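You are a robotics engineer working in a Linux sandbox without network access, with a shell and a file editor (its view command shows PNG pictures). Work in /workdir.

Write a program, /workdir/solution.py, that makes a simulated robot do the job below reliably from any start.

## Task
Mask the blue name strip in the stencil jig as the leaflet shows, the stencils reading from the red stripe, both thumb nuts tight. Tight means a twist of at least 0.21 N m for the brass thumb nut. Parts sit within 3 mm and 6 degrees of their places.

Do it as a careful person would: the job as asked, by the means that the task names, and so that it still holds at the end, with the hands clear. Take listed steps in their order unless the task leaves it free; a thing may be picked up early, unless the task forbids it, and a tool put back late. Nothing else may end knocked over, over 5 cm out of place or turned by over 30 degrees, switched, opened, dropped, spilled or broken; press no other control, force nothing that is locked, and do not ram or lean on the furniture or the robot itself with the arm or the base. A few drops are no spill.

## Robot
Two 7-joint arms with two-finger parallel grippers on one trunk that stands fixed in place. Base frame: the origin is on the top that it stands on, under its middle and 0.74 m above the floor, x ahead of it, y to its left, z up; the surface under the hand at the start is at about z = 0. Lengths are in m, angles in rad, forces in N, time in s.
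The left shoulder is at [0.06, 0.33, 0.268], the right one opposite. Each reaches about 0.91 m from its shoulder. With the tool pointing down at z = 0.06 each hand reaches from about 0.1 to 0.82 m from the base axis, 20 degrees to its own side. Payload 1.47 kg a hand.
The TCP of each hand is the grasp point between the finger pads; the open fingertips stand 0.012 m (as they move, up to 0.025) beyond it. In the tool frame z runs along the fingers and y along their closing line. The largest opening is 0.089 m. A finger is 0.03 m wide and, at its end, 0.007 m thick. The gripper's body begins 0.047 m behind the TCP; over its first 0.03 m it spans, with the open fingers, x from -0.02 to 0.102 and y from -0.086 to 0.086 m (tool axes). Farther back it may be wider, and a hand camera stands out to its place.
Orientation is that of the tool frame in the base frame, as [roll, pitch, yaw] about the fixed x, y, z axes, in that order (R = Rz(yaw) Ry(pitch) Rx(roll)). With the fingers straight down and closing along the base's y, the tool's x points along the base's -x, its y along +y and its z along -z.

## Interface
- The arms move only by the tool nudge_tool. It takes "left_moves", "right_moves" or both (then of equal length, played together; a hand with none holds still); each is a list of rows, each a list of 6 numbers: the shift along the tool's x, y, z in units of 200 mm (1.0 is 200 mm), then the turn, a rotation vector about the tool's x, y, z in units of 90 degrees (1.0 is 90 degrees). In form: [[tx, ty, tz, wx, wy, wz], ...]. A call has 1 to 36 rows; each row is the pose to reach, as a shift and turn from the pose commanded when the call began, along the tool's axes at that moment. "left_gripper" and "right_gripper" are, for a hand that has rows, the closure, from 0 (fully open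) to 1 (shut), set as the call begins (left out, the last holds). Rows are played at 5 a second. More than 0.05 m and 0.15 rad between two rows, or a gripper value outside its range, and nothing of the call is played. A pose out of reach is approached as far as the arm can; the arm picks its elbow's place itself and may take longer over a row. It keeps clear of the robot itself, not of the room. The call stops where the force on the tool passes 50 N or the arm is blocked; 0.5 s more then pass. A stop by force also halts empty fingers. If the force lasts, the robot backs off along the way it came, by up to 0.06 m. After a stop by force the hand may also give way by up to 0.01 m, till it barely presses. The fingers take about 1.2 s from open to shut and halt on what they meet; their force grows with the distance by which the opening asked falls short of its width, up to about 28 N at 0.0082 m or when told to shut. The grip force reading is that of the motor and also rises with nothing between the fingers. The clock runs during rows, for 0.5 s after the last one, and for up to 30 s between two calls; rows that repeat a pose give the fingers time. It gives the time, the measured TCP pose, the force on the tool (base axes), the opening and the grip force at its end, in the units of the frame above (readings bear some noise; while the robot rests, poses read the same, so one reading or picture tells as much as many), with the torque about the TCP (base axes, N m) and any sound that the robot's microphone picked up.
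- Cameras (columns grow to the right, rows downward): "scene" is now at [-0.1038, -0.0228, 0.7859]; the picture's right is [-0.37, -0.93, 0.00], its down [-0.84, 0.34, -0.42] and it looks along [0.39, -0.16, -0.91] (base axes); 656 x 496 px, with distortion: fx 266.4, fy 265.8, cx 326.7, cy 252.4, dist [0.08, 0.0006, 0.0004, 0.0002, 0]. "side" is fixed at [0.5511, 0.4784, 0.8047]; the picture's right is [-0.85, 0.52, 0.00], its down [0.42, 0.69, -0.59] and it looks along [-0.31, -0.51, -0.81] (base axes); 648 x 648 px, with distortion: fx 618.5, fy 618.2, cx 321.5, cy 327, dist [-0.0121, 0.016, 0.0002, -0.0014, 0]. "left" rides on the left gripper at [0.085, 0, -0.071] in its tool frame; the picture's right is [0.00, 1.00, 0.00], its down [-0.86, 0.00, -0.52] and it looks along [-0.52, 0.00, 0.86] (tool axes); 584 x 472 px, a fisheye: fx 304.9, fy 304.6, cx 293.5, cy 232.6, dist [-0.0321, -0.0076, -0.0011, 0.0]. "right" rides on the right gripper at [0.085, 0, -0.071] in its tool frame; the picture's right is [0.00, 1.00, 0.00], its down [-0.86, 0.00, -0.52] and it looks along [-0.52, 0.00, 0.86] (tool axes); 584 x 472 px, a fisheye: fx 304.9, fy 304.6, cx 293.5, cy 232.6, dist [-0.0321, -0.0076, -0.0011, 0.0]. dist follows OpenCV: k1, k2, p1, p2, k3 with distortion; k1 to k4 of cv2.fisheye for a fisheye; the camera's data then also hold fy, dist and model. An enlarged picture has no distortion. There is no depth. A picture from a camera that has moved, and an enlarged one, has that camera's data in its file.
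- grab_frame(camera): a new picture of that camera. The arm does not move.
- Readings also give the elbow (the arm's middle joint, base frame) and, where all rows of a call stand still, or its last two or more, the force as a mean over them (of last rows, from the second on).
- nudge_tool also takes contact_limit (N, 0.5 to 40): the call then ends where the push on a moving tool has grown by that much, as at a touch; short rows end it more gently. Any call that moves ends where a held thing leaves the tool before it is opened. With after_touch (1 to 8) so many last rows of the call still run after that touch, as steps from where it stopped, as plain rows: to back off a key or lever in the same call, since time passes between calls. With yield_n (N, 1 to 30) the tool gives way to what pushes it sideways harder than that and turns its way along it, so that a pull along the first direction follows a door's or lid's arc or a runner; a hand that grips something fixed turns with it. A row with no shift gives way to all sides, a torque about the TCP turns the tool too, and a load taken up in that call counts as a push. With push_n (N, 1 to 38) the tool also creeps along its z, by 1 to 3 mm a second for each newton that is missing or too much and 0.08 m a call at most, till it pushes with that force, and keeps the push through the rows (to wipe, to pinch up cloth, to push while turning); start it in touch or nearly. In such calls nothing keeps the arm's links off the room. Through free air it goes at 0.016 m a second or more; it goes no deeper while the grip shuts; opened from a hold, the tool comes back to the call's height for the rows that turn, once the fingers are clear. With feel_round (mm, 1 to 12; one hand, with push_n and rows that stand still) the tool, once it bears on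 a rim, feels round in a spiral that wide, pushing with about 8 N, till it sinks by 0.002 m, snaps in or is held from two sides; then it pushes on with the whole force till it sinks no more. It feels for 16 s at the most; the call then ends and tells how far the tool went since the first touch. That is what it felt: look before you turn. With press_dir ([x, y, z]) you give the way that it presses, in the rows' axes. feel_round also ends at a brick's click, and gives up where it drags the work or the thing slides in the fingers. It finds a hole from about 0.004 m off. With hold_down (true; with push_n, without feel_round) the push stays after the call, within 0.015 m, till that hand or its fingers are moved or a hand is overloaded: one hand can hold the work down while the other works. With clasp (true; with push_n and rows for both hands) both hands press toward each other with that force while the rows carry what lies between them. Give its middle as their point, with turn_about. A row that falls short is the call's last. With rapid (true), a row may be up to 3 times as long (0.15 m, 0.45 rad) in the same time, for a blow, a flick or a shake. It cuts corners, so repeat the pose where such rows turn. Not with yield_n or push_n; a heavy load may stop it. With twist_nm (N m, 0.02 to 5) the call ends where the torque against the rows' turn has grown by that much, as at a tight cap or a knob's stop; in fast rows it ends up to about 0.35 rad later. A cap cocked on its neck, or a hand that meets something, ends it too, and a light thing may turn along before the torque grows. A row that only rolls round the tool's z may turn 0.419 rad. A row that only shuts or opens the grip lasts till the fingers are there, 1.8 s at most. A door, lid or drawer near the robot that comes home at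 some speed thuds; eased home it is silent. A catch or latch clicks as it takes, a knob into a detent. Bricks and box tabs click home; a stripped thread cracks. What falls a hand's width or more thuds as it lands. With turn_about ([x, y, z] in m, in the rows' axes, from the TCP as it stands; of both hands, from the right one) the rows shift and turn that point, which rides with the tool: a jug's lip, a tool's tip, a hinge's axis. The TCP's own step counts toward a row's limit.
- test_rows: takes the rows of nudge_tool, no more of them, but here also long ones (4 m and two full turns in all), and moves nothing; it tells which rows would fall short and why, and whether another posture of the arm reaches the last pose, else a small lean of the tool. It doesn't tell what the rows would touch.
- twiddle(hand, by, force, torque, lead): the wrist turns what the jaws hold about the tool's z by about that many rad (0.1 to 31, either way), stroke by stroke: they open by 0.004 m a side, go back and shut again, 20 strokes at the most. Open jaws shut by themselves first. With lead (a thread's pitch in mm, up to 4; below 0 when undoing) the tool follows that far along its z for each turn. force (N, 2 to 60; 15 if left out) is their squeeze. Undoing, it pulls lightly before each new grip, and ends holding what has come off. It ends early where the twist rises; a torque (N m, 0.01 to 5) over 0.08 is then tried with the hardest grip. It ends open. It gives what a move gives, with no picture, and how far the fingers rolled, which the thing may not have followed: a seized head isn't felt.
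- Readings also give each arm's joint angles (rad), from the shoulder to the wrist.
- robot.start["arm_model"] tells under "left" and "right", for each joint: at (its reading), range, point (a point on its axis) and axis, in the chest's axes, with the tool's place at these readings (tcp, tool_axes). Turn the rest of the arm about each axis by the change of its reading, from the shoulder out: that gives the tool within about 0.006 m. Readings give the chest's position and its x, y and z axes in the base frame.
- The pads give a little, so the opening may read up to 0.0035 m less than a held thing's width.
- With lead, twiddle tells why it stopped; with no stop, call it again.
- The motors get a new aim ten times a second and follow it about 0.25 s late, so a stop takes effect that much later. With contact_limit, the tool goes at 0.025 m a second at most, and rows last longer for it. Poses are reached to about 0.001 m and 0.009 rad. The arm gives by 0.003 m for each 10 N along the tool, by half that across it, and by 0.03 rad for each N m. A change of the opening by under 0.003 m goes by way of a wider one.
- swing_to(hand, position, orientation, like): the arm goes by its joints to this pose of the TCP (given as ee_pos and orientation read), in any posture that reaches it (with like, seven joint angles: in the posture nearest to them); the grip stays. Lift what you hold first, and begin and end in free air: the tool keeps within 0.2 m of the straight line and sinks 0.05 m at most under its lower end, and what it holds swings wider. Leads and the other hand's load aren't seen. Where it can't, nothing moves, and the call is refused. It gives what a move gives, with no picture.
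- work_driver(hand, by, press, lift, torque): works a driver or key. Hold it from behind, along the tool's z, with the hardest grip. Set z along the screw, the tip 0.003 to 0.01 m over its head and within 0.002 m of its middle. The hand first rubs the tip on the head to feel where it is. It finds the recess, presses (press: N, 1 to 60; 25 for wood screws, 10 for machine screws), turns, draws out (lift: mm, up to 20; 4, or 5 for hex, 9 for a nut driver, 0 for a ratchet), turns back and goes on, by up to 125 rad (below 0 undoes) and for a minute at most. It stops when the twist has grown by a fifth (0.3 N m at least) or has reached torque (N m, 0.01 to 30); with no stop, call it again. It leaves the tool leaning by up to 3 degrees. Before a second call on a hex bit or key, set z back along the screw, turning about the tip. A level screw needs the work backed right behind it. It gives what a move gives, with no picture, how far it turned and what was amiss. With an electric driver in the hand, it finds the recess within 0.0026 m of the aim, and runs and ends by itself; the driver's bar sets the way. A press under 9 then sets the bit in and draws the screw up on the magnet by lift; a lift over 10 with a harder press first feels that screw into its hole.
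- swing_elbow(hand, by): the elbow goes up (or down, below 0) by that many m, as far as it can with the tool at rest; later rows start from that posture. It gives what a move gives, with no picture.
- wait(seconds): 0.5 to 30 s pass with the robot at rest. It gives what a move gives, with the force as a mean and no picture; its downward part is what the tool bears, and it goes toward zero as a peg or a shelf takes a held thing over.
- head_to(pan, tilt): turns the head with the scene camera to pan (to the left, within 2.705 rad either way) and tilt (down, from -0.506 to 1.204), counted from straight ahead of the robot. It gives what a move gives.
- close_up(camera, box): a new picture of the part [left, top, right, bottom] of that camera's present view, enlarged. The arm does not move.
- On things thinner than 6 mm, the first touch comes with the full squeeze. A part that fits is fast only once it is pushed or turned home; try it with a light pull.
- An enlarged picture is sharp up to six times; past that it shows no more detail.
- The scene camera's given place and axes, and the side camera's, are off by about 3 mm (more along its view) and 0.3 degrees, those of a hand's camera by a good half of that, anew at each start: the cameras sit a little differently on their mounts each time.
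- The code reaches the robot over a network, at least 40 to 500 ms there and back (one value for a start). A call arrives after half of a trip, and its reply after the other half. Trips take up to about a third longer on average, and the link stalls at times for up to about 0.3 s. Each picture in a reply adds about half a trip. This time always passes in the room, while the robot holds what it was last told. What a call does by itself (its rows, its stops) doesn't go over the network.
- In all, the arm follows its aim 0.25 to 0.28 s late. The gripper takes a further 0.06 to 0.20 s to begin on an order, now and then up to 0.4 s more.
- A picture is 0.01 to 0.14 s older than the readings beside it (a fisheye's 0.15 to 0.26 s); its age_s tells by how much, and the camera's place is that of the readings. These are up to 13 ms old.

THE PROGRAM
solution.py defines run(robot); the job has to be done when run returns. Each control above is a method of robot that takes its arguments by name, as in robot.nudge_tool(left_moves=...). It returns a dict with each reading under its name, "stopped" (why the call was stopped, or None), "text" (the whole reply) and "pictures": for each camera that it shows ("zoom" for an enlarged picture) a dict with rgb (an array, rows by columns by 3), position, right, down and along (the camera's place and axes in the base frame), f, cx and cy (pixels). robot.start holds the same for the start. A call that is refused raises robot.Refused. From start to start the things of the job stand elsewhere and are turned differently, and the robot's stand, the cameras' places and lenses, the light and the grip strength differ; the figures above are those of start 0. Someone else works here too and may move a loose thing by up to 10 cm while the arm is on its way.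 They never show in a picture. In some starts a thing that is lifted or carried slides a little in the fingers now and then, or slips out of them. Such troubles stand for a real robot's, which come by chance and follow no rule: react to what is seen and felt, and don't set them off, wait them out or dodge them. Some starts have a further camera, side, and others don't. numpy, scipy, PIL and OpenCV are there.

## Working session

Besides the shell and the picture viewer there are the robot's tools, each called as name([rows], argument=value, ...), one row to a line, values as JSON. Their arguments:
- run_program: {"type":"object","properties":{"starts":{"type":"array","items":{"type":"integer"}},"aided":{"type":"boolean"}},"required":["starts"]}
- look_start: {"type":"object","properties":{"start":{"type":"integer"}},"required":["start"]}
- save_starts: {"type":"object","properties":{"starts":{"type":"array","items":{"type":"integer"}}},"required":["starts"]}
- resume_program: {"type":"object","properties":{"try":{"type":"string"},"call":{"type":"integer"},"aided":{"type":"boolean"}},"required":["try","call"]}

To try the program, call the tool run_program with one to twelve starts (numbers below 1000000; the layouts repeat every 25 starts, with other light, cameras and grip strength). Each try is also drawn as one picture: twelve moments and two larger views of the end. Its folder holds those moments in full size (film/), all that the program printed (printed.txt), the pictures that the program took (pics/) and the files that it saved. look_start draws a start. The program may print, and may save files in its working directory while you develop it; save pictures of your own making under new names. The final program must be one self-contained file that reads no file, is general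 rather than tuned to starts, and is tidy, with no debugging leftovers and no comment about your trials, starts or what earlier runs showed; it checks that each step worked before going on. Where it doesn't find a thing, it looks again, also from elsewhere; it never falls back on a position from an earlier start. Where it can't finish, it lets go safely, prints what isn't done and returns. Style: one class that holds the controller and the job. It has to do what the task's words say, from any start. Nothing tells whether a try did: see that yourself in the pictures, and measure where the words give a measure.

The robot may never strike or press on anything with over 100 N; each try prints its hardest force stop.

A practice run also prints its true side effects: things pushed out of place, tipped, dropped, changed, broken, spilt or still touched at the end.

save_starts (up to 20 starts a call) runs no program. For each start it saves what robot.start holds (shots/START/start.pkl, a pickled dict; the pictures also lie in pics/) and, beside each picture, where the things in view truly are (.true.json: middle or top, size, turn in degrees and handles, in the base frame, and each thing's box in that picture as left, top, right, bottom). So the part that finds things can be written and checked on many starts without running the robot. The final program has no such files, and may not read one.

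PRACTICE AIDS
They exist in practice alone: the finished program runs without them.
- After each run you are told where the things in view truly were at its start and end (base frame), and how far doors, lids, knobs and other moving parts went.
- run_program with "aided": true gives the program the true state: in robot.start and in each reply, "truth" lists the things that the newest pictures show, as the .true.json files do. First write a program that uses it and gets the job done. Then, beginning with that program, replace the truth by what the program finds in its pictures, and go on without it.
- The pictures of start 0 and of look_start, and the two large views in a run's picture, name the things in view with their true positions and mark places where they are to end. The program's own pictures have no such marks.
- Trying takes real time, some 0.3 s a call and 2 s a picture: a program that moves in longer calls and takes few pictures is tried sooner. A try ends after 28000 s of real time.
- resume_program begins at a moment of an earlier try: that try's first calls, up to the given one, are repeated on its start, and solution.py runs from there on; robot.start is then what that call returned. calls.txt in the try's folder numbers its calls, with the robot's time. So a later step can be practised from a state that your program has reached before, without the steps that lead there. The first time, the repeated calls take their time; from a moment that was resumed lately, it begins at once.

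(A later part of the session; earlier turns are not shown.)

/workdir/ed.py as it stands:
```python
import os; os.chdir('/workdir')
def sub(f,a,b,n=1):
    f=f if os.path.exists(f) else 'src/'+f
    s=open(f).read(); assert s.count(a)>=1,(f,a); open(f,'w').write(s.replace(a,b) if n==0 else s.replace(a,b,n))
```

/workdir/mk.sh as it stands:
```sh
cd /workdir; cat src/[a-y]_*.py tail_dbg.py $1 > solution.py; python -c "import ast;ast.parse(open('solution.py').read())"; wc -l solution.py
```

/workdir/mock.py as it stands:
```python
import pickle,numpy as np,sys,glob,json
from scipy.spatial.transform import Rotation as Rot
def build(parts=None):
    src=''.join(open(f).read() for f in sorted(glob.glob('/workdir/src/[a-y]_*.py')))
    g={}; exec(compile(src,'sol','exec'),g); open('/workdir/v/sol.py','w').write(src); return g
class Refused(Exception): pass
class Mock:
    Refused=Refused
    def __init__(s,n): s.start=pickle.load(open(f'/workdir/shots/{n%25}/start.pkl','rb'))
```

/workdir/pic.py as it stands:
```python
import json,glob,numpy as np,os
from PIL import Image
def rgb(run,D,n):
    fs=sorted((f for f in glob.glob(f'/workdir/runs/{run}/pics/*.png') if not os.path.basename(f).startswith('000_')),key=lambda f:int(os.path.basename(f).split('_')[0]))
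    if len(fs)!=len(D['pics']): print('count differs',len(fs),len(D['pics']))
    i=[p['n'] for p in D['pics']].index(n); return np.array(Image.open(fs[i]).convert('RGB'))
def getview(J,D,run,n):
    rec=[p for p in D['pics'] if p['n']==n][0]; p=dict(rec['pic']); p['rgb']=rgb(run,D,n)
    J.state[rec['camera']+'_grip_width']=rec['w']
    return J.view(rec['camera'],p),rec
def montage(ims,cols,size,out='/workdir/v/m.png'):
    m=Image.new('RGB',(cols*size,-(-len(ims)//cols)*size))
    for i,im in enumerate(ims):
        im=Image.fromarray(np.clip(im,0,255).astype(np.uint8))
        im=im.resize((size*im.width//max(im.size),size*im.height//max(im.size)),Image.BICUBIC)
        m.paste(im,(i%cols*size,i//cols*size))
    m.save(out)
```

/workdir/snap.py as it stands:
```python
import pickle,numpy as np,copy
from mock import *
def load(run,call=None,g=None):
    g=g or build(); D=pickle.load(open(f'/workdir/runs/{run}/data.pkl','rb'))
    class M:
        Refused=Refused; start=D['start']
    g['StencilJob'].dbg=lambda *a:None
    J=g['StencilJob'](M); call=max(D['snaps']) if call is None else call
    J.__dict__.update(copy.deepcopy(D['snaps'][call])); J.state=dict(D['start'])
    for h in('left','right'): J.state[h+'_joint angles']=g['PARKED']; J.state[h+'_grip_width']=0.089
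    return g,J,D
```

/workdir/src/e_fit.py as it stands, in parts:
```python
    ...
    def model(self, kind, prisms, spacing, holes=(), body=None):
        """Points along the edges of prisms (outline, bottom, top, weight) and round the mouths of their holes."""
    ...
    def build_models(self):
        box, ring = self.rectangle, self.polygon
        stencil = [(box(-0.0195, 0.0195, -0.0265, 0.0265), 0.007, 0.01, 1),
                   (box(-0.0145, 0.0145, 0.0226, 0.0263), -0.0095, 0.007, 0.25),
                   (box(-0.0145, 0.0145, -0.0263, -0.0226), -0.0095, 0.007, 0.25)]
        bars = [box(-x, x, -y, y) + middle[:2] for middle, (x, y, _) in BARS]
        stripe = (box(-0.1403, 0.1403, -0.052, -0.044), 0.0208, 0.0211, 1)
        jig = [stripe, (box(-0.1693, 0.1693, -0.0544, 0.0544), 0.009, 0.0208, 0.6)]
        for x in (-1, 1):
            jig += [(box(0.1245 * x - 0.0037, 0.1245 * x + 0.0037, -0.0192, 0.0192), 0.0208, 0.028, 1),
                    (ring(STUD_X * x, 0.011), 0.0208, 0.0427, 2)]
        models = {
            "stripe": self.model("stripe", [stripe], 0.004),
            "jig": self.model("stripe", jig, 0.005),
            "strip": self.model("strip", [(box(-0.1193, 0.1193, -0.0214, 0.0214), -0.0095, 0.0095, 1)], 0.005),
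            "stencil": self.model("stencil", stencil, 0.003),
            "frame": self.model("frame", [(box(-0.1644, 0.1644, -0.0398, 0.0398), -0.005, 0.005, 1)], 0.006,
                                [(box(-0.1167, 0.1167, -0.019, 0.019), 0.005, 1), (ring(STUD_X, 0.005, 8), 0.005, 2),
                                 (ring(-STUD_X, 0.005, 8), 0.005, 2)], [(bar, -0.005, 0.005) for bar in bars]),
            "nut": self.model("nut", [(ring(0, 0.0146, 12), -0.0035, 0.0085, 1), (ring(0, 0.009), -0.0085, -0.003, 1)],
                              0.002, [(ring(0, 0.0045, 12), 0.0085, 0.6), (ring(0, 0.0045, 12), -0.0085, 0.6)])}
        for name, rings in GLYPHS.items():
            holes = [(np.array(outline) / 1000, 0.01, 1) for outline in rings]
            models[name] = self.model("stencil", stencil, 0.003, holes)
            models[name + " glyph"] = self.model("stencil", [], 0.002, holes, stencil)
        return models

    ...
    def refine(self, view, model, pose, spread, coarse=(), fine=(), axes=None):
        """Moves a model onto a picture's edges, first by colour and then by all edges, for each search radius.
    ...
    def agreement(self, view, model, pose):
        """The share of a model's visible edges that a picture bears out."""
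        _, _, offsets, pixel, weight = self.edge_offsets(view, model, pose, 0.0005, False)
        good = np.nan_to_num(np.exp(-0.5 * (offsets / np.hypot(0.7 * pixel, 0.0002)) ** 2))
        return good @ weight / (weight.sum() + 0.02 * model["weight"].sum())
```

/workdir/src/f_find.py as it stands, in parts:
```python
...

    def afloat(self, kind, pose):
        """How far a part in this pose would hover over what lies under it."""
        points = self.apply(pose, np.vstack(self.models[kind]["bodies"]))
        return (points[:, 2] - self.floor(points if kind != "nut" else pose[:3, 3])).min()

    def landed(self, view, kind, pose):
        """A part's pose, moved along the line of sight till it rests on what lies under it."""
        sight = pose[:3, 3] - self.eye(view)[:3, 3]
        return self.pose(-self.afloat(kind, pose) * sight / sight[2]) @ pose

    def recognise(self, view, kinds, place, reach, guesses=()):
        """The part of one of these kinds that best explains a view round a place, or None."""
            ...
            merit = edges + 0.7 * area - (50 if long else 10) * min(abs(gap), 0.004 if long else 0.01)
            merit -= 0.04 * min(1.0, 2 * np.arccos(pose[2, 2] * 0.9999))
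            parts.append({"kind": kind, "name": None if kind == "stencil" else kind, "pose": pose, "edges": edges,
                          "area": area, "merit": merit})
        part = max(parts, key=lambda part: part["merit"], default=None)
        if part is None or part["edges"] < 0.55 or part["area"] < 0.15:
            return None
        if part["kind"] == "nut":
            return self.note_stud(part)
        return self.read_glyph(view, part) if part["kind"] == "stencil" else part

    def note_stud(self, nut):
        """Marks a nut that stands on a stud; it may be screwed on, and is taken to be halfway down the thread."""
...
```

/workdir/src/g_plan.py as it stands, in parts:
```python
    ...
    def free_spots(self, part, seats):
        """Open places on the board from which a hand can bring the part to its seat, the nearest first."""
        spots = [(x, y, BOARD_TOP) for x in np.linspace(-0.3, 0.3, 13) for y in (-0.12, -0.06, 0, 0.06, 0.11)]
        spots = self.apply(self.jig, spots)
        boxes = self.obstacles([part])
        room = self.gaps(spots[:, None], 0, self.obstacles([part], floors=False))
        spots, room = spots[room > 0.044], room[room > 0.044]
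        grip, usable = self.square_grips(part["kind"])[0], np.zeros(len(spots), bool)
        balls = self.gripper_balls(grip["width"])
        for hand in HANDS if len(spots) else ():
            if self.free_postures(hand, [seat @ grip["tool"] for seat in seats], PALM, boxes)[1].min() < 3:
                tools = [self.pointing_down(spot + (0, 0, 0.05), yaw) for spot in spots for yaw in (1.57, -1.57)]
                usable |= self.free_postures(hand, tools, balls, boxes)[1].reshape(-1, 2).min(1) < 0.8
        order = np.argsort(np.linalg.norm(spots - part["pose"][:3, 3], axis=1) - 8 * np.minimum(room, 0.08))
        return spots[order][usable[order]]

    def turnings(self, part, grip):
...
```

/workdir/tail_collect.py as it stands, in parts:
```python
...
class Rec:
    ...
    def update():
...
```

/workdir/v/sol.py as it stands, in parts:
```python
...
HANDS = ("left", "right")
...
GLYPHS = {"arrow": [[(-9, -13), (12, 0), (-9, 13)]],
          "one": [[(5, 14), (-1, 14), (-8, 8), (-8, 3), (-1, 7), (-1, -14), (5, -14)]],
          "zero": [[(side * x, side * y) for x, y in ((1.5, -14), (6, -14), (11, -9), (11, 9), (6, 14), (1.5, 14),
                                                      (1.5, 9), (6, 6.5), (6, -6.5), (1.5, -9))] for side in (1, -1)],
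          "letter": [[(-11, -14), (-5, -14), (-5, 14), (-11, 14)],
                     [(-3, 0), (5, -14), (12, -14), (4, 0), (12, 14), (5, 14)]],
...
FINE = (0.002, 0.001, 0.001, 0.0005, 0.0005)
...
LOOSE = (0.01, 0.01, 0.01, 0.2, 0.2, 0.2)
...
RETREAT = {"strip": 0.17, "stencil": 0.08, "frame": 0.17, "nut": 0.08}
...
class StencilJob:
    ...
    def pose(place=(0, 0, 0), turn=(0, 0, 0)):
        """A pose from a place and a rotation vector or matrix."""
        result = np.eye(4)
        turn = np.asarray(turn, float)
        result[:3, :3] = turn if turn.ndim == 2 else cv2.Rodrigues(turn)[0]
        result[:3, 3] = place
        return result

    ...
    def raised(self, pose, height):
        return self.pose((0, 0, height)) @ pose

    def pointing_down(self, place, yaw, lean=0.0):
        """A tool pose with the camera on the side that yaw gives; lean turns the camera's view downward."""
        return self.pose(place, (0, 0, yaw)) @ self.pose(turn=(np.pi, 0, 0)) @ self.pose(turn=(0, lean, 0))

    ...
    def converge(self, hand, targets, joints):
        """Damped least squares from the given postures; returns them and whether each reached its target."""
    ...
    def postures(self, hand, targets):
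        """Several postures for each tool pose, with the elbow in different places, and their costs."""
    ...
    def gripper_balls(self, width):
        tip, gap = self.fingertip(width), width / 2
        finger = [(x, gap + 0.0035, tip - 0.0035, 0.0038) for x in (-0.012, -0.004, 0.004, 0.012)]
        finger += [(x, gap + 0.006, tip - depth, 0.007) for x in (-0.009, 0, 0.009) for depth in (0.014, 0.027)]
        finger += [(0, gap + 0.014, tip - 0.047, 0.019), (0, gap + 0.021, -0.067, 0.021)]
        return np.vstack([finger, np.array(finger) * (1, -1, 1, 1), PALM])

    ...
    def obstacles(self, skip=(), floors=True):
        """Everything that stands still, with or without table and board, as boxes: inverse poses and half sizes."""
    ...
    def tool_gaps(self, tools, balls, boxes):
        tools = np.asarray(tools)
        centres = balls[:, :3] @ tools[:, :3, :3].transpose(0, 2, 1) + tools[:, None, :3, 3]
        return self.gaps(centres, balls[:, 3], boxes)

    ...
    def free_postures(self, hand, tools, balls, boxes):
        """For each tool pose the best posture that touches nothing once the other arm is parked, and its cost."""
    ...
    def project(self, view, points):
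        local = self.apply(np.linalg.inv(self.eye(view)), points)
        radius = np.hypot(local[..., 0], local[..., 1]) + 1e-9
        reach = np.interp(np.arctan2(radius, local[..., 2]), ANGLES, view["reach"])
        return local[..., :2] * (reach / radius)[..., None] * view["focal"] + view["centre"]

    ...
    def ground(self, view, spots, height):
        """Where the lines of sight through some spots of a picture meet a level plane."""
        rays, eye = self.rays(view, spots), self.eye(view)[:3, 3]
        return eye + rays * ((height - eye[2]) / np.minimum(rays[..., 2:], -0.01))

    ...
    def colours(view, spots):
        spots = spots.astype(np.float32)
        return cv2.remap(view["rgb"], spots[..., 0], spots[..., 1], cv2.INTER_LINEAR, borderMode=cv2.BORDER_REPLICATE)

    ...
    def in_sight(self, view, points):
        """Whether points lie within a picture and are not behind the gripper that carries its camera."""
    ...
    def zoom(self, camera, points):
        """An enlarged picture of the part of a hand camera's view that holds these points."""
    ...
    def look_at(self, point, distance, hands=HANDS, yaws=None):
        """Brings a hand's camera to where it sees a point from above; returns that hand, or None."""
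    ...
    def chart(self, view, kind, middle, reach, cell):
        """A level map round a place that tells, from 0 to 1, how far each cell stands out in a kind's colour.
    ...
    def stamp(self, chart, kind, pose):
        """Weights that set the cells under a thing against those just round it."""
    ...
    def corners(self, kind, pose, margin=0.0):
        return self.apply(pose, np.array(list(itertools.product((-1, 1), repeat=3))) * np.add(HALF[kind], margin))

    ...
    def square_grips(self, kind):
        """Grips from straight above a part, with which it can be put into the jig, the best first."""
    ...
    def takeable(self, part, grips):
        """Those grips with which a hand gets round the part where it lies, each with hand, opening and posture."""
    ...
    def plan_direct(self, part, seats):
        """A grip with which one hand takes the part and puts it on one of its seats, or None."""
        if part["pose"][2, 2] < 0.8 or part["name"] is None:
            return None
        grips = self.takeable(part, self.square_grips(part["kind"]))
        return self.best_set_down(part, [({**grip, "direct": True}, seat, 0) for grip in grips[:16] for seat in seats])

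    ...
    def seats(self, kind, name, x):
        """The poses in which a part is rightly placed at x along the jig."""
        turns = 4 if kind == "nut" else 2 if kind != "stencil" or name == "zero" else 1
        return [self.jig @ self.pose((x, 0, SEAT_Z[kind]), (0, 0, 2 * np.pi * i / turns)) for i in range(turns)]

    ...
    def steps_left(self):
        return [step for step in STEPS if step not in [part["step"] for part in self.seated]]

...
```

View /workdir/v/m.png

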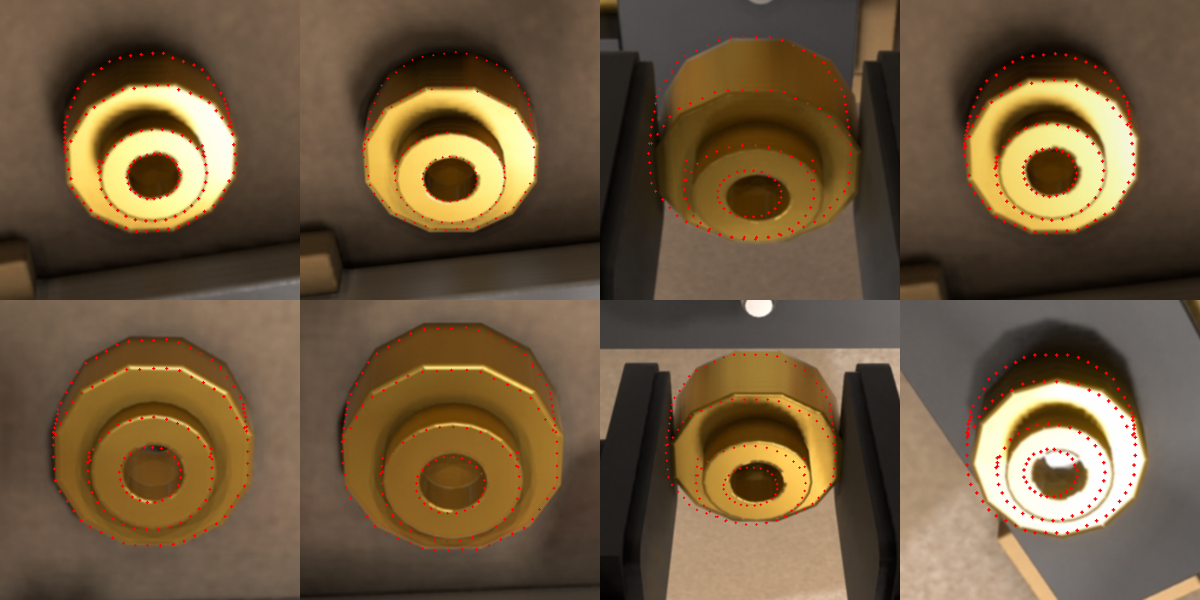

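```bash
cd /workdir; python - <<'E'
from ed import sub
sub('e_fit.py','''        for name, rings in GLYPHS.items():
''','''        models["hub"] = self.model("nut", [], 0.002, [(ring(0, 0.009), -0.0085, 1)], [(ring(0, 0.009), -0.0085, 0)])
        for name, rings in GLYPHS.items():
''')
sub('f_find.py','''    def afloat(self''','''    def read_hub(self, view, nut):
        """Tells which way up a nut lies by whether the rim of its hub shows on top."""
        if abs(nut["pose"][2, 2]) < 0.9:
            return nut
        flipped = self.refine(view, self.models["nut"], nut["pose"] @ self.pose((0, 0, 0.005), (np.pi, 0, 0)), LOOSE,
                              fine=FINE)
        poses = sorted([nut["pose"], self.landed(view, "nut", flipped)], key=lambda pose: -pose[2, 2])
        hub = self.refine(view, self.models["hub"], poses[1], (0.0005,) * 3 + (0.01,) * 3, fine=FINE[1:])
        self.hubscore=self.agreement(view, self.models["hub"], hub)
        return {**nut, "pose": poses[int(self.agreement(view, self.models["hub"], hub) > 0.5)]}

    def afloat(self''')
sub('f_find.py','return self.note_stud(part)','return self.note_stud(self.read_hub(view, part))')
E
cat > t25.py <<'E'
from snap import *
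from pic import *
import sys,itertools
from multiprocessing import Pool
np.set_printoptions(precision=1,suppress=True,linewidth=200)
def one(run):
    g,J,D=load(run); out=[]
    for rec in D['pics']:
        if 'model' in rec['pic'] and rec['pic']['model']=='fisheye' or not rec['truth']: continue
        snap=D['snaps'].get(rec['n']-1)
        if not snap or snap['jig'] is None or any(snap['held'].values()): continue
        J.__dict__.update(copy.deepcopy(snap))
        p=rec['pic']; eye=np.array(p['position']); al=np.array(p['along'])
        for t in rec['truth']:
            d=np.array(t['centre'])-eye
            if 'nut' in t['name'] and d@al/np.linalg.norm(d)>np.cos(0.012/np.linalg.norm(d)):
                view,_=getview(J,D,run,rec['n']); J.hubscore=-1
                part=J.recognise(view,('nut',),np.array(t['centre']),0.06)
                out.append((run,rec['n'],t['tilt'],round(float(np.linalg.norm(d)),2),round(float(J.hubscore),2),None if part is None else (int(np.degrees(np.arccos(np.clip(part['pose'][2,2],-1,1)))),(part['pose'][:3,3]-t['centre'])*1000)))
    return out
if __name__=='__main__':
    runs=[os.path.basename(d) for d in sorted(glob.glob('runs/02[578]_start*')) if 'snaps' in pickle.load(open(d+'/data.pkl','rb'))]
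    with Pool(2) as p: R=sum(p.map(one,runs),[])
    up=[r for r in R if r[2]<25]; dn=[r for r in R if r[2]>155]
    print(len(up),'upright: top hub scores',sorted(r[4] for r in up)[-12:],'none',sum(r[5] is None for r in up))
    print(len(dn),'flipped: hub scores',sorted(r[4] for r in dn))
    for r in R:
        if r[5] is None or abs(r[2]-r[5][0])>20: print(*r)
E
time python t25.py
```

```text
68 upright: top hub scores [0.18, 0.18, 0.19, 0.2, 0.25, 0.28, 0.28, 0.29, 0.33, 0.33, 0.38, 0.47] none 1
24 flipped: hub scores [-1.0, -1.0, -1.0, 0.77, 0.79, 0.8, 0.8, 0.84, 0.85, 0.85, 0.85, 0.85, 0.86, 0.87, 0.88, 0.88, 0.88, 0.9, 0.91, 0.94, 0.96, 0.96, 0.96, 0.96]
028_start13 297 0 0.35 -1.0 None
028_start21 688 156 0.16 -1.0 None
028_start999024 608 180 0.36 -1.0 None
028_start999024 630 180 0.36 -1.0 None
real	0m16.953s
user	0m27.470s
sys	0m0.596s
```

```bash
cd /workdir; python - <<'E'
from ed import sub
sub('f_find.py','''        self.hubscore=self.agreement(view, self.models["hub"], hub)
''','')
sub('f_find.py','hub) > 0.5)]}','hub) > 0.62)]}')
E
cat > t23.py <<'E'
from snap import *
from pic import *
ims=[]
for run,n in(('028_start21',688),('028_start999024',608),('028_start13',297),('028_start42',412),('028_start42',415),('028_start42',421),('028_start800016',320),('028_start800016',325)):
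    g,J,D=load(run); ims.append(rgb(run,D,n))
montage(ims,4,300)
E
python t23.py; sed -n '/^#6[5-9][0-9]/p' runs/028_start21/log.txt | cut -c1-130 | head -30
```

```text
#653 t1194 held 0.72 n18 [-1.5  0.2  5. ] [-6.  -0.  -7.8] err [-0.6 -1.  -3.4] brass tilt 0/180 w 0.0289
#655 t1200 lowered -0.2 [-0.3 -0.2 -0.3] [-1. -1.  0.]
#656 t1251 twiddle 14.0 [ 0.2 -0.3  0.9] [-1. -1.  0.]
#660 t1255 shows nut 0.10 [   0.6   -0.1    0.  -113.1]
#660 t1255 tighten FAILED
#660 t1255 attempt nut [[0.367, -0.257, 0.0]]
#669 t1270 scan right known 10 doubtful []
#669 t1270 survey nut:0.72/0.95
#669 t1270 plan nut right direct 2.4 [ 361.7 -264.5   64.6]
#671 t1273 travel FAILED
#671 t1273 plan nut right direct 2.48 [ 361.7 -264.5   64.6]
#673 t1274 travel FAILED
#673 t1274 plan nut right direct 2.52 [ 361.7 -264.5   64.6]
#675 t1276 travel FAILED
#675 t1276 plan nut right direct 2.87 [ 361.7 -264.5   64.6]
#677 t1277 travel FAILED
#677 t1277 plan nut right direct 2.99 [ 361.7 -264.5   64.6]
#679 t1278 travel FAILED
#679 t1278 plan nut right DETOUR 1.01 [ 361.7 -264.5   64.6]
#682 t1282 seen nut 0.82 0.97 err [-0.1 -0.4 -0.4] brass tilt 156/156
#682 t1282 plan nut right DETOUR 3.9 [ 358.9 -264.4   66.6]
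#688 t1291 shows nut 0.78 [  0.1  -0.7  -0.7 -27.6]
#691 t1297 lifted [-0.8, 0.2, -0.6] 27.9
#693 t1301 bring FAILED
#693 t1301 attempt nut [[0.382, -0.418, 0.0]]
#694 t1302 travel FAILED
#697 t1305 scan right known 9 doubtful []
#699 t1309 swing POSTURE right [1.12, 0.09, -0.0, 1.51, -0.02, 1.29, 0.07] got [0.94, 0.1, 0.19, 1.5, -0.04, 1.3, 0.09]
```

View /workdir/v/m.png

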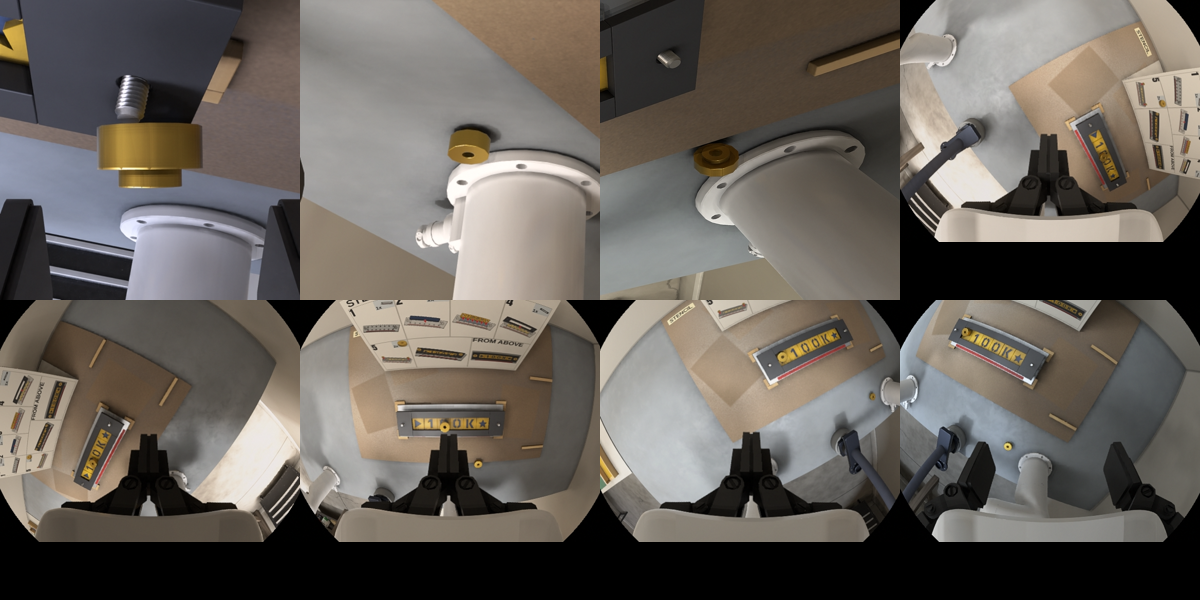

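```bash
cd /workdir; cat > t26.py <<'E'
from snap import *
from pic import *
import cv2
np.set_printoptions(precision=3,suppress=True,linewidth=200)
ims=[]
for run,n in(('028_start999024',608),('028_start13',297)):
    g,J,D=load(run,n-1); view,rec=getview(J,D,run,n)
    c=J.ground(view,view['size']/2,0.018)
    t=min([t for t in rec['truth'] if 'nut' in t['name']],key=lambda t:np.linalg.norm(np.array(t['centre'])-c))
    print(t['centre'],J.arms['right']['foot'],np.hypot(*(t['centre']-J.arms['right']['foot'])[:2]))
    ch=J.chart(view,'nut',np.array(t['centre']),0.06,0.0012)
    ims+= [view['rgb'],np.dstack([ch['values']*255]*3),J.colours(view,J.project(view,ch['points']))]
    ag=J.agreement; 
    def a2(v,m,p):
        r=ag(v,m,p); print(f"  {r:.2f} tilt {np.degrees(np.arccos(np.clip(p[2,2],-1,1))):.0f}",(p[:3,3]-t['centre'])*1000,f"area {np.vdot(J.stamp(ch,'nut',p),ch['values']):.2f}"); return r
    J.agreement=a2
    print(J.recognise(view,('nut',),np.array(t['centre']),0.06) is not None)
montage(ims,3,330)
E
python t26.py; grep -E "survey|scan" runs/028_start13/log.txt | cut -c1-150 | head -20
```

```text
[0.072, -0.239, 0.009] [ 0.06 -0.33  0.  ] 0.09184599719095002
  0.80 tilt 1 [3.303 7.021 4.625] area 0.87
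  0.57 tilt 178 [-0.517  2.448  6.597] area 0.79
  0.24 tilt 20 [-4.81  -0.495 -0.564] area 0.84
  0.32 tilt 90 [-1.55  -1.048  2.216] area 0.79
  0.32 tilt 89 [0.696 6.772 4.71 ] area 0.78
  0.66 tilt 3 [3.105 6.271 4.328] area 0.86
  0.13 tilt 179 [-9.815 -7.886 -0.539] area 0.81
True
[0.141, -0.27, 0.015] [ 0.06 -0.33  0.  ] 0.1006428695934292
  0.79 tilt 90 [3.996 2.988 6.145] area 0.94
  0.82 tilt 90 [6.46  2.207 4.431] area 0.95
  0.63 tilt 36 [3.026 0.53  2.332] area 0.94
  0.63 tilt 36 [3.294 0.647 2.481] area 0.94
  0.42 tilt 6 [8.265 4.167 3.127] area 0.78
  0.45 tilt 173 [7.005 2.591 9.868] area 0.81
True
#37 t51 scan right known 7 doubtful []
#43 t64 scan right known 10 doubtful []
#43 t64 survey strip:0.92/0.99 one:0.85/0.93 zero:0.90/0.88 zero:0.89/0.86 letter:0.88/0.86 star:0.86/0.91 arrow:0.90/0.90 frame:0.84/0.58 nut:0.80/0.
#261 t407 scan right known 10 doubtful []
#261 t407 survey nut:0.85/0.92 nut:0.77/0.88
#277 t430 scan right known 10 doubtful []
#277 t430 survey nut:0.85/0.92 nut:0.83/0.89
#297 t457 scan right known 10 doubtful []
#297 t457 survey nut:0.85/0.81 nut:0.82/0.94
#343 t675 scan right known 9 doubtful []
#347 t679 scan right known 10 doubtful []
#347 t679 survey nut:0.84/0.93
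#350 t686 scan right known 9 doubtful []
#354 t691 scan right known 10 doubtful []
#354 t691 survey nut:0.85/0.92
#357 t698 scan right known 9 doubtful []
#361 t703 scan right known 10 doubtful []
#361 t703 survey nut:0.86/0.92
#364 t710 scan right known 9 doubtful []
#368 t714 scan right known 10 doubtful []
```

View /workdir/v/m.png

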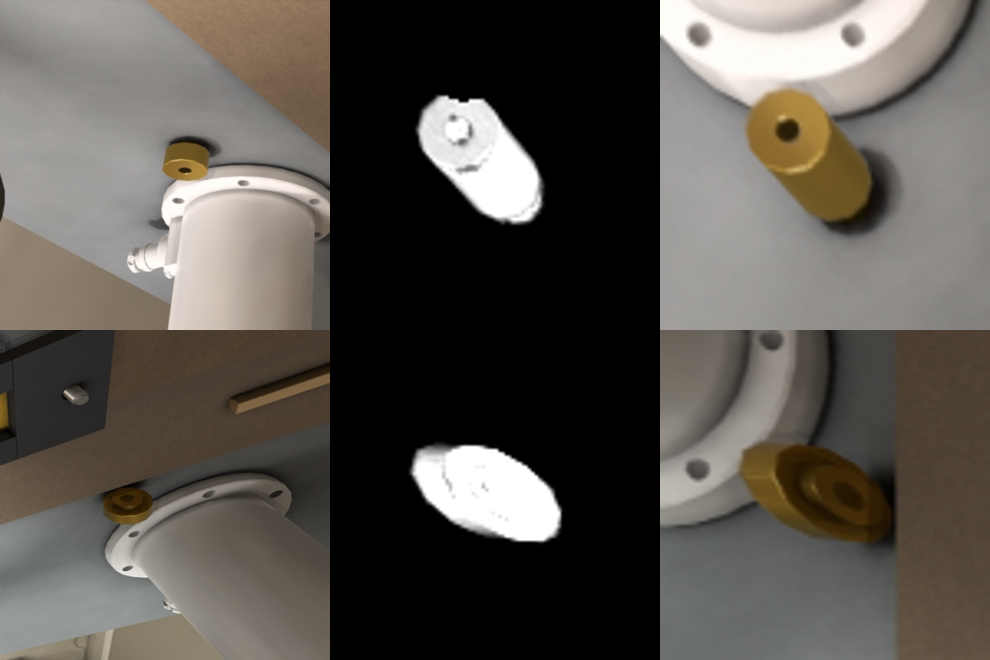

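```bash
cd /workdir; cat > t25.py <<'E'
from snap import *
from pic import *
import sys,itertools
from multiprocessing import Pool
np.set_printoptions(precision=1,suppress=True,linewidth=200)
def one(run):
    g,J,D=load(run); out=[]; ag=J.agreement
    def a2(v,m,p):
        r=ag(v,m,p)
        if m is J.models['hub']: J.hubscore=r
        return r
    J.agreement=a2
    for rec in D['pics']:
        if rec['pic'].get('model')=='fisheye' or not rec['truth'] or rec['camera'] not in('left','right'): continue
        snap=D['snaps'].get(rec['n']-1)
        if not snap or snap['jig'] is None or any(snap['held'].values()): continue
        J.__dict__.update(copy.deepcopy(snap))
        p=rec['pic']; eye=np.array(p['position']); A=np.array([p['right'],p['down'],p['along']]); view=None
        for t in rec['truth']:
            d=A@(np.array(t['centre'])-eye); uv=d[:2]/d[2]*p['f']+(p['cx'],p['cy'])
            if 'nut' in t['name'] and d[2]>0 and (uv>100).all() and (uv<400).all():
                view=view or getview(J,D,run,rec['n'])[0]; J.hubscore=-1
                if not J.in_sight(view,np.array([t['centre']]))[0] or (uv>0.75*view['size']).any() or (uv<0.25*view['size']).any(): continue
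                part=J.recognise(view,('nut',),np.array(t['centre']),0.06)
                out.append((run,rec['n'],t['tilt'],round(float(np.linalg.norm(d)),2),round(float(J.hubscore),2),None if part is None else (int(np.degrees(np.arccos(np.clip(part['pose'][2,2],-1,1)))),(part['pose'][:3,3]-t['centre'])*1000)))
    return out
if __name__=='__main__':
    runs=[os.path.basename(d) for d in sorted(glob.glob('runs/02[578]_start*')) if 'snaps' in pickle.load(open(d+'/data.pkl','rb'))]
    with Pool(2) as p: R=sum(p.map(one,runs),[])
    up=[r for r in R if r[2]<25]; dn=[r for r in R if r[2]>155]
    print(len(up),'upright: top hub scores',sorted(r[4] for r in up)[-12:],'none',sum(r[5] is None for r in up))
    print(len(dn),'flipped: hub scores',sorted(r[4] for r in dn))
    for r in R:
        if r[5] is None or abs(r[2]-r[5][0])>20 and not (r[0].endswith(('t13','t6')) and r[5][0]>80): print(*r)
E
time python t25.py
```

```text
332 upright: top hub scores [0.3, 0.31, 0.33, 0.33, 0.34, 0.34, 0.35, 0.36, 0.38, 0.38, 0.45, 0.47] none 2
64 flipped: hub scores [-1.0, 0.77, 0.79, 0.8, 0.8, 0.82, 0.84, 0.84, 0.85, 0.85, 0.85, 0.85, 0.86, 0.86, 0.86, 0.87, 0.87, 0.87, 0.87, 0.88, 0.88, 0.88, 0.88, 0.88, 0.88, 0.88, 0.88, 0.89, 0.9, 0.9, 0.9, 0.9, 0.9, 0.9, 0.91, 0.91, 0.91, 0.91, 0.91, 0.91, 0.91, 0.91, 0.91, 0.92, 0.92, 0.92, 0.92, 0.92, 0.92, 0.92, 0.93, 0.93, 0.93, 0.93, 0.93, 0.94, 0.95, 0.95, 0.96, 0.96, 0.96, 0.96, 0.96, 0.96]
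025_start0 334 0 0.19 -1.0 (102, array([  4.4, -37.2,  -3.3]))
028_start21 688 156 0.16 -1.0 None
028_start900020 302 0 0.39 -1.0 None
028_start900020 302 2 0.38 -1.0 None
real	1m0.530s
user	1m40.488s
sys	0m2.653s
```

```bash
cd /workdir; cat x3.py | head -12; grep -E "DROPTEST|attempt nut" runs/028_start42/log.txt runs/028_start800016/log.txt | cut -c1-120 | head -20
cat > x5.py <<'E'

RESUME=('028_start42',412)
def main(J):
    J.held={h:None for h in HANDS}
    for d,yaws in((0.4,None),(0.27,[0.0]),(0.27,[1.57]),(0.27,[3.14]),(0.3,[-1.57])):
        hand=J.look_at(J.jig[:3,3],d,yaws=yaws)
        for part in J.seated[2:5] if hand else []:
            J.zoom(hand,J.corners('nut',J.raised(part['pose'],0.0185),(0.04,0.04,0)))
E
sh mk.sh x5.py
```

```text
RESUME=('018_start3',138)
def tr(J,h):
    t=J.robot.grab_frame(camera=h)['truth']
    return [(x['yaw'],x['tilt'],x['centre']) for x in t if 'nut' in x['name'] and x['centre'][1]<0][0]
def main(J):
    h='right'; seat=J.seats('nut','nut',STUD_X)
    cur=J.tool(h)@J.held[h]['in_hand']; seat=min(seat,key=lambda s:abs(J.between(s,cur)[5]))
    for tilt,off in ((0.0,0.003),(0.09,0.002),(0.17,0),(0.26,0)):
        goal=J.raised(seat,THREAD_LENGTH)@J.pose((0,off,0),(0,tilt,0))
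        J.carry_to(h,J.raised(goal,0.03)); print('tilt',tilt,off,round(J.lower(h,goal,5)*1000,1))
        J.state=J.robot.nudge_tool(push_n=8,feel_round=5,right_moves=[[0.0]*6]*2); J.aim[h]=J.tool(h)
        print(round(J.height(h,goal)*1000,1),[(k,J.state[k]) for k in J.state if not k.startswith(('left_','right_','chest','text','truth','pic'))],tr(J,h))
runs/028_start42/log.txt:#135 t243 DROPTEST zero 0.41 [-142.2  109.5  116.4]
runs/028_start42/log.txt:#154 t274 DROPTEST zero 0.72 [-47.9  33.7 101.4]
runs/028_start42/log.txt:#370 t630 DROPTEST frame 0.61 [124.2   2.1 109.1]
runs/028_start42/log.txt:#409 t696 DROPTEST nut 0.64 [-11.   -6.  131.3]
runs/028_start42/log.txt:#409 t696 attempt nut [[0.365, -0.298, 0.0]]
runs/028_start42/log.txt:#459 t789 attempt nut ok
runs/028_start42/log.txt:#480 t826 attempt nut ok
runs/028_start42/log.txt:#501 t861 attempt nut ok
runs/028_start42/log.txt:#537 t1085 attempt nut ok
runs/028_start42/log.txt:#537 t1085 attempt nut []
runs/028_start42/log.txt:#583 t1165 attempt nut []
runs/028_start42/log.txt:#619 t1230 attempt nut []
runs/028_start42/log.txt:#648 t1281 attempt nut []
runs/028_start42/log.txt:#676 t1328 attempt nut []
runs/028_start42/log.txt:#704 t1375 attempt nut []
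runs/028_start42/log.txt:#732 t1422 attempt nut []
runs/028_start42/log.txt:#760 t1468 attempt nut []
runs/028_start42/log.txt:#788 t1515 attempt nut []
runs/028_start42/log.txt:#816 t1564 attempt nut []
runs/028_start800016/log.txt:#103 t166 DROPTEST one 0.42 [-236.5   47.4  102.1]
1574 solution.py
```

resume_program(try="028_start42", call=412, aided=true)

```text
start 42: the program ran to its end; ended at 745 s after 32 calls; force stops 0; side effects: none; picture: runs/029_start42/film.png
truly, at the start (base frame, m): blue name strip middle [0.23, -0.234, 0.019], turned 108.0 degrees; arrow stencil middle [0.351, 0.055, 0.015], turned -138.0 degrees; one stencil middle [0.203, 0.048, 0.015], turned -89.0 degrees; zero stencil middle [0.524, -0.054, 0.019], turned 45.0 degrees; zero stencil middle [0.045, -0.148, 0.01], turned 79.0 degrees; letter stencil middle [0.495, -0.28, 0.019], turned -21.0 degrees; star stencil middle [0.461, 0.038, 0.019], turned -104.0 degrees; black clamp frame middle [0.277, -0.617, 0.022], turned -3.0 degrees; brass thumb nut middle [0.209, -0.409, 0.018], turned 75.0 degrees; brass thumb nut middle [0.268, -0.426, 0.018], turned -64.0 degrees; stencil jig middle [0.372, -0.31, 0.036], turned -90.0 degrees; stencil work board middle [0.472, -0.31, 0.009], turned -90.0 degrees; stencil leaflet middle [0.636, -0.31, 0.142], turned -90.0 degrees
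truly, at the end (base frame, m): blue name strip middle [0.371, -0.309, 0.031], turned 90.0 degrees; arrow stencil middle [0.372, -0.209, 0.033], turned -90.0 degrees; one stencil middle [0.372, -0.25, 0.033], turned -90.0 degrees; zero stencil middle [0.371, -0.29, 0.033], turned -90.0 degrees; zero stencil middle [0.372, -0.33, 0.033], turned -90.0 degrees; letter stencil middle [0.371, -0.369, 0.033], turned -90.0 degrees; star stencil middle [0.371, -0.41, 0.033], turned -90.0 degrees; black clamp frame middle [0.372, -0.311, 0.048], turned -90.0 degrees; brass thumb nut middle [0.209, -0.409, 0.018], turned 75.0 degrees; brass thumb nut middle [0.364, -0.293, 0.054], turned -76.0 degrees; stencil jig middle [0.372, -0.31, 0.036], turned -90.0 degrees; stencil work board middle [0.472, -0.31, 0.009], turned -90.0 degrees; stencil leaflet middle [0.636, -0.31, 0.142], turned -90.0 degrees
seated 8 t 743 calls 444
```

```bash
cd /workdir; sed -i "s/RESUME=.*/RESUME=('028_start800016',320)/; s/J.seated\[2:5\]/J.seated[1:4]/" x5.py; sh mk.sh x5.py; sed -n '/^#4[2-9][0-9]/p' runs/028_start42/log.txt | grep -E "plan|seen|attempt" | cut -c1-120
```

```text
1574 solution.py
#436 t740 plan nut left DETOUR 2.03 [ 207.4 -408.4   17.7]
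#442 t755 seen nut 0.85 0.91 err [-0.3  0.6 -0.1] brass tilt 3/0
#442 t755 plan nut left DETOUR 1.39 [ 208.7 -408.4   17.9]
#459 t789 attempt nut ok
#459 t789 plan nut left DETOUR 1.13 [ 250.7 -309.    18.3]
#462 t795 seen nut 0.81 0.90 err [-0.7  0.4 -0.2] brass tilt 2/0
#462 t795 plan nut left DETOUR 1.33 [ 251.3 -309.6   17.8]
#480 t826 attempt nut ok
#480 t826 plan nut left DETOUR 1.08 [ 252.1 -308.6   18.5]
#483 t830 seen nut 0.83 0.89 err [-0.9  2.6  1.3] brass tilt 13/0
#483 t830 plan nut left DETOUR 1.47 [ 251.1 -307.4   19.3]
```

resume_program(try="028_start800016", call=320, aided=true)

```text
start 800016: the program ran to its end; ended at 547 s after 36 calls; force stops 0; side effects: none; picture: runs/030_start800016/film.png
truly, at the start (base frame, m): blue name strip middle [0.185, 0.054, 0.016], turned -111.0 degrees; arrow stencil middle [0.325, 0.268, 0.019], turned 86.0 degrees; one stencil middle [0.404, 0.342, 0.019], turned -61.0 degrees; zero stencil middle [0.07, 0.172, 0.01], turned 144.0 degrees; zero stencil middle [0.315, 0.336, 0.019], turned -48.0 degrees; letter stencil middle [0.47, 0.125, 0.019], turned 100.0 degrees; star stencil middle [0.531, 0.343, 0.019], turned 81.0 degrees; black clamp frame middle [0.417, -0.354, 0.022], turned -174.0 degrees; brass thumb nut middle [0.092, -0.206, 0.009], turned 27.0 degrees; brass thumb nut middle [0.284, -0.199, 0.018], turned -157.0 degrees; stencil leaflet middle [0.636, -0.01, 0.142], turned -90.0 degrees; stencil work board middle [0.472, -0.01, 0.009], turned -90.0 degrees; stencil jig middle [0.372, -0.01, 0.036], turned -90.0 degrees
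truly, at the end (base frame, m): blue name strip middle [0.372, -0.01, 0.031], turned -90.0 degrees; arrow stencil middle [0.372, 0.09, 0.033], turned -90.0 degrees; one stencil middle [0.372, 0.051, 0.033], turned -90.0 degrees; zero stencil middle [0.372, -0.029, 0.033], turned 90.0 degrees; zero stencil middle [0.372, 0.011, 0.033], turned -90.0 degrees; letter stencil middle [0.372, -0.07, 0.033], turned -90.0 degrees; star stencil middle [0.372, -0.11, 0.033], turned -90.0 degrees; black clamp frame middle [0.373, -0.01, 0.048], turned -90.0 degrees; brass thumb nut middle [0.092, -0.206, 0.009], turned 27.0 degrees; brass thumb nut middle [0.379, 0.092, 0.053], turned -72.0 degrees; stencil jig middle [0.372, -0.01, 0.036], turned -90.0 degrees; stencil work board middle [0.472, -0.01, 0.009], turned -90.0 degrees; stencil leaflet middle [0.636, -0.01, 0.142], turned -90.0 degrees
seated 8 t 546 calls 356
```

```bash
cd /workdir; cat > t21.py <<'E'
from snap import *
import time
np.set_printoptions(precision=3,suppress=True,linewidth=200)
g,J,D=load('028_start42',462)
step=J.steps_left()[0]; print(step,len(J.setbacks),[(p['name'],p['pose'][:3,3],p['pose'][2,2]) for p in J.loose])
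for part in J.loose:
    gr=J.takeable(part,J.square_grips('nut')); print([(x['hand'],round(x['cost'],2)) for x in gr[:20]])
    p=J.plan_direct(part,J.seats(*step)); print(p and (p['hand'],p['cost']))
    for h in('left','right'):
        print(h,J.free_postures(h,[s@J.square_grips('nut')[0]['tool'] for s in J.seats(*step)],J.gripper_balls(0.04),J.obstacles([part]))[1])
E
python t21.py; sed -n '/^#5[0-3][0-9]/p' runs/028_start42/log.txt | grep -E "plan|seen|attempt" | cut -c1-120
```

```text
('nut', 'nut', -0.146) 5 [('nut', array([ 0.251, -0.31 ,  0.018]), np.float64(0.9992999228433601))]
[]
None
left [3.057 0.101 3.258 0.214]
right [0.206 0.049 0.108 0.44 ]
#501 t861 attempt nut ok
#501 t861 plan nut left direct 1.02 [ 250.7 -258.6   17.9]
#505 t868 seen nut 0.86 0.89 err [ 0.  -0.2 -0.4] brass tilt 0/0
#505 t868 plan nut left direct 0.37 [ 251.  -259.2   17.6]
#537 t1085 attempt nut ok
#537 t1085 attempt nut []
```

```bash
cd /workdir; cat > t21.py <<'E'
from snap import *
import time
np.set_printoptions(precision=3,suppress=True,linewidth=200)
g,J,D=load('028_start42',462)
part=J.loose[0]; grips=J.square_grips('nut'); boxes=J.obstacles([part])
balls=np.vstack([J.gripper_balls(0.048),J.gripper_balls(0.03)]); tools=np.array([part['pose']@x['tool'] for x in grips])
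print(J.tool_gaps(tools,balls,boxes)*1000)
for h in('left','right'):
    q,c=J.postures(h,tools); print(h,c.min(1)); q,c=J.free_postures(h,tools,balls,boxes); print(c)
    ab,r=J.converge(h,tools@J.pose((0,0,-0.08)),q); print(r*1)
    print(q[np.argmin(c)])
E
python t21.py
```

```text
[5.208 5.308 5.202 5.318 5.535 5.27  5.208 5.308 5.202 5.318 5.535 5.27  8.206 8.306 8.2   8.316 8.532 8.268 8.206 8.306 8.2   8.316 8.532 8.268]
left [0.347 1.482 0.314 0.223 0.17  0.118 0.066 0.014 0.066 0.119 0.171 0.223 0.347 1.486 0.314 0.223 0.17  0.118 0.066 0.014 0.066 0.119 0.171 0.223]
[1.022 1.509 0.702 0.898 1.009 0.544 0.492 0.495 0.547 0.6   0.652 0.705 1.011 1.513 0.691 0.887 1.021 0.533 0.48  0.483 0.536 0.588 0.641 0.693]
[1 1 1 1 1 1 1 1 1 1 1 1 1 1 1 1 1 1 1 1 1 1 1 1]
[ 0.921  0.993  0.602  1.226 -0.607  1.094 -0.247]
right [inf inf inf inf inf inf inf inf inf inf inf inf inf inf inf inf inf inf inf inf inf inf inf inf]
[inf inf inf inf inf inf inf inf inf inf inf inf inf inf inf inf inf inf inf inf inf inf inf inf]
[1 1 1 0 1 1 1 1 1 1 1 1 1 1 1 0 1 1 1 1 1 1 1 1]
[-0.598 -1.063  1.163  3.079  1.201  1.032 -1.918]
```

```bash
cd /workdir; python - <<'E'
from ed import sub
sub('g_plan.py','''        spots, room = spots[room > 0.044], room[room > 0.044]
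''','''        away = np.linalg.norm(spots - part["pose"][:3, 3], axis=1)
        order = np.argsort(away - 8 * np.minimum(room, 0.08))
        spots = spots[order][(room[order] > 0.044) & (away[order] > 0.04)]
''')
sub('g_plan.py','''                tools = [self.pointing_down(spot + (0, 0, 0.05), yaw) for spot in spots for yaw in (1.57, -1.57)]
                usable |= self.free_postures(hand, tools, balls, boxes)[1].reshape(-1, 2).min(1) < 0.8
        order = np.argsort(np.linalg.norm(spots - part["pose"][:3, 3], axis=1) - 8 * np.minimum(room, 0.08))
        return spots[order][usable[order]]
''','''                tools = [self.pointing_down(spot + (0, 0, height), yaw) for spot in spots for yaw in (1.57, -1.57)
                         for height in (0.05, 0.04 + RETREAT[part["kind"]])]
                usable |= self.free_postures(hand, tools, balls, boxes)[1].reshape(-1, 2, 2).max(2).min(1) < 0.8
        return spots[usable]
''')
E
cat > t27.py <<'E'
from snap import *
from pic import *
ims=[]
for run in('029_start42','030_start800016'):
    g,J,D=load(run); print([p['n'] for p in D['pics']])
    for p in D['pics'][1::3]+D['pics'][0:1]: ims.append(rgb(run,D,p['n']))
montage(ims,6,230)
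E
python t27.py
```

```text
[416, 417, 418, 421, 422, 423, 426, 427, 428, 433, 434, 435, 442, 443, 444]
count differs 16 15
count differs 16 15
count differs 16 15
count differs 16 15
count differs 16 15
count differs 16 15
[324, 325, 326, 329, 330, 331, 334, 335, 336, 344, 345, 346, 354, 355, 356]
count differs 16 15
count differs 16 15
count differs 16 15
count differs 16 15
count differs 16 15
count differs 16 15
```

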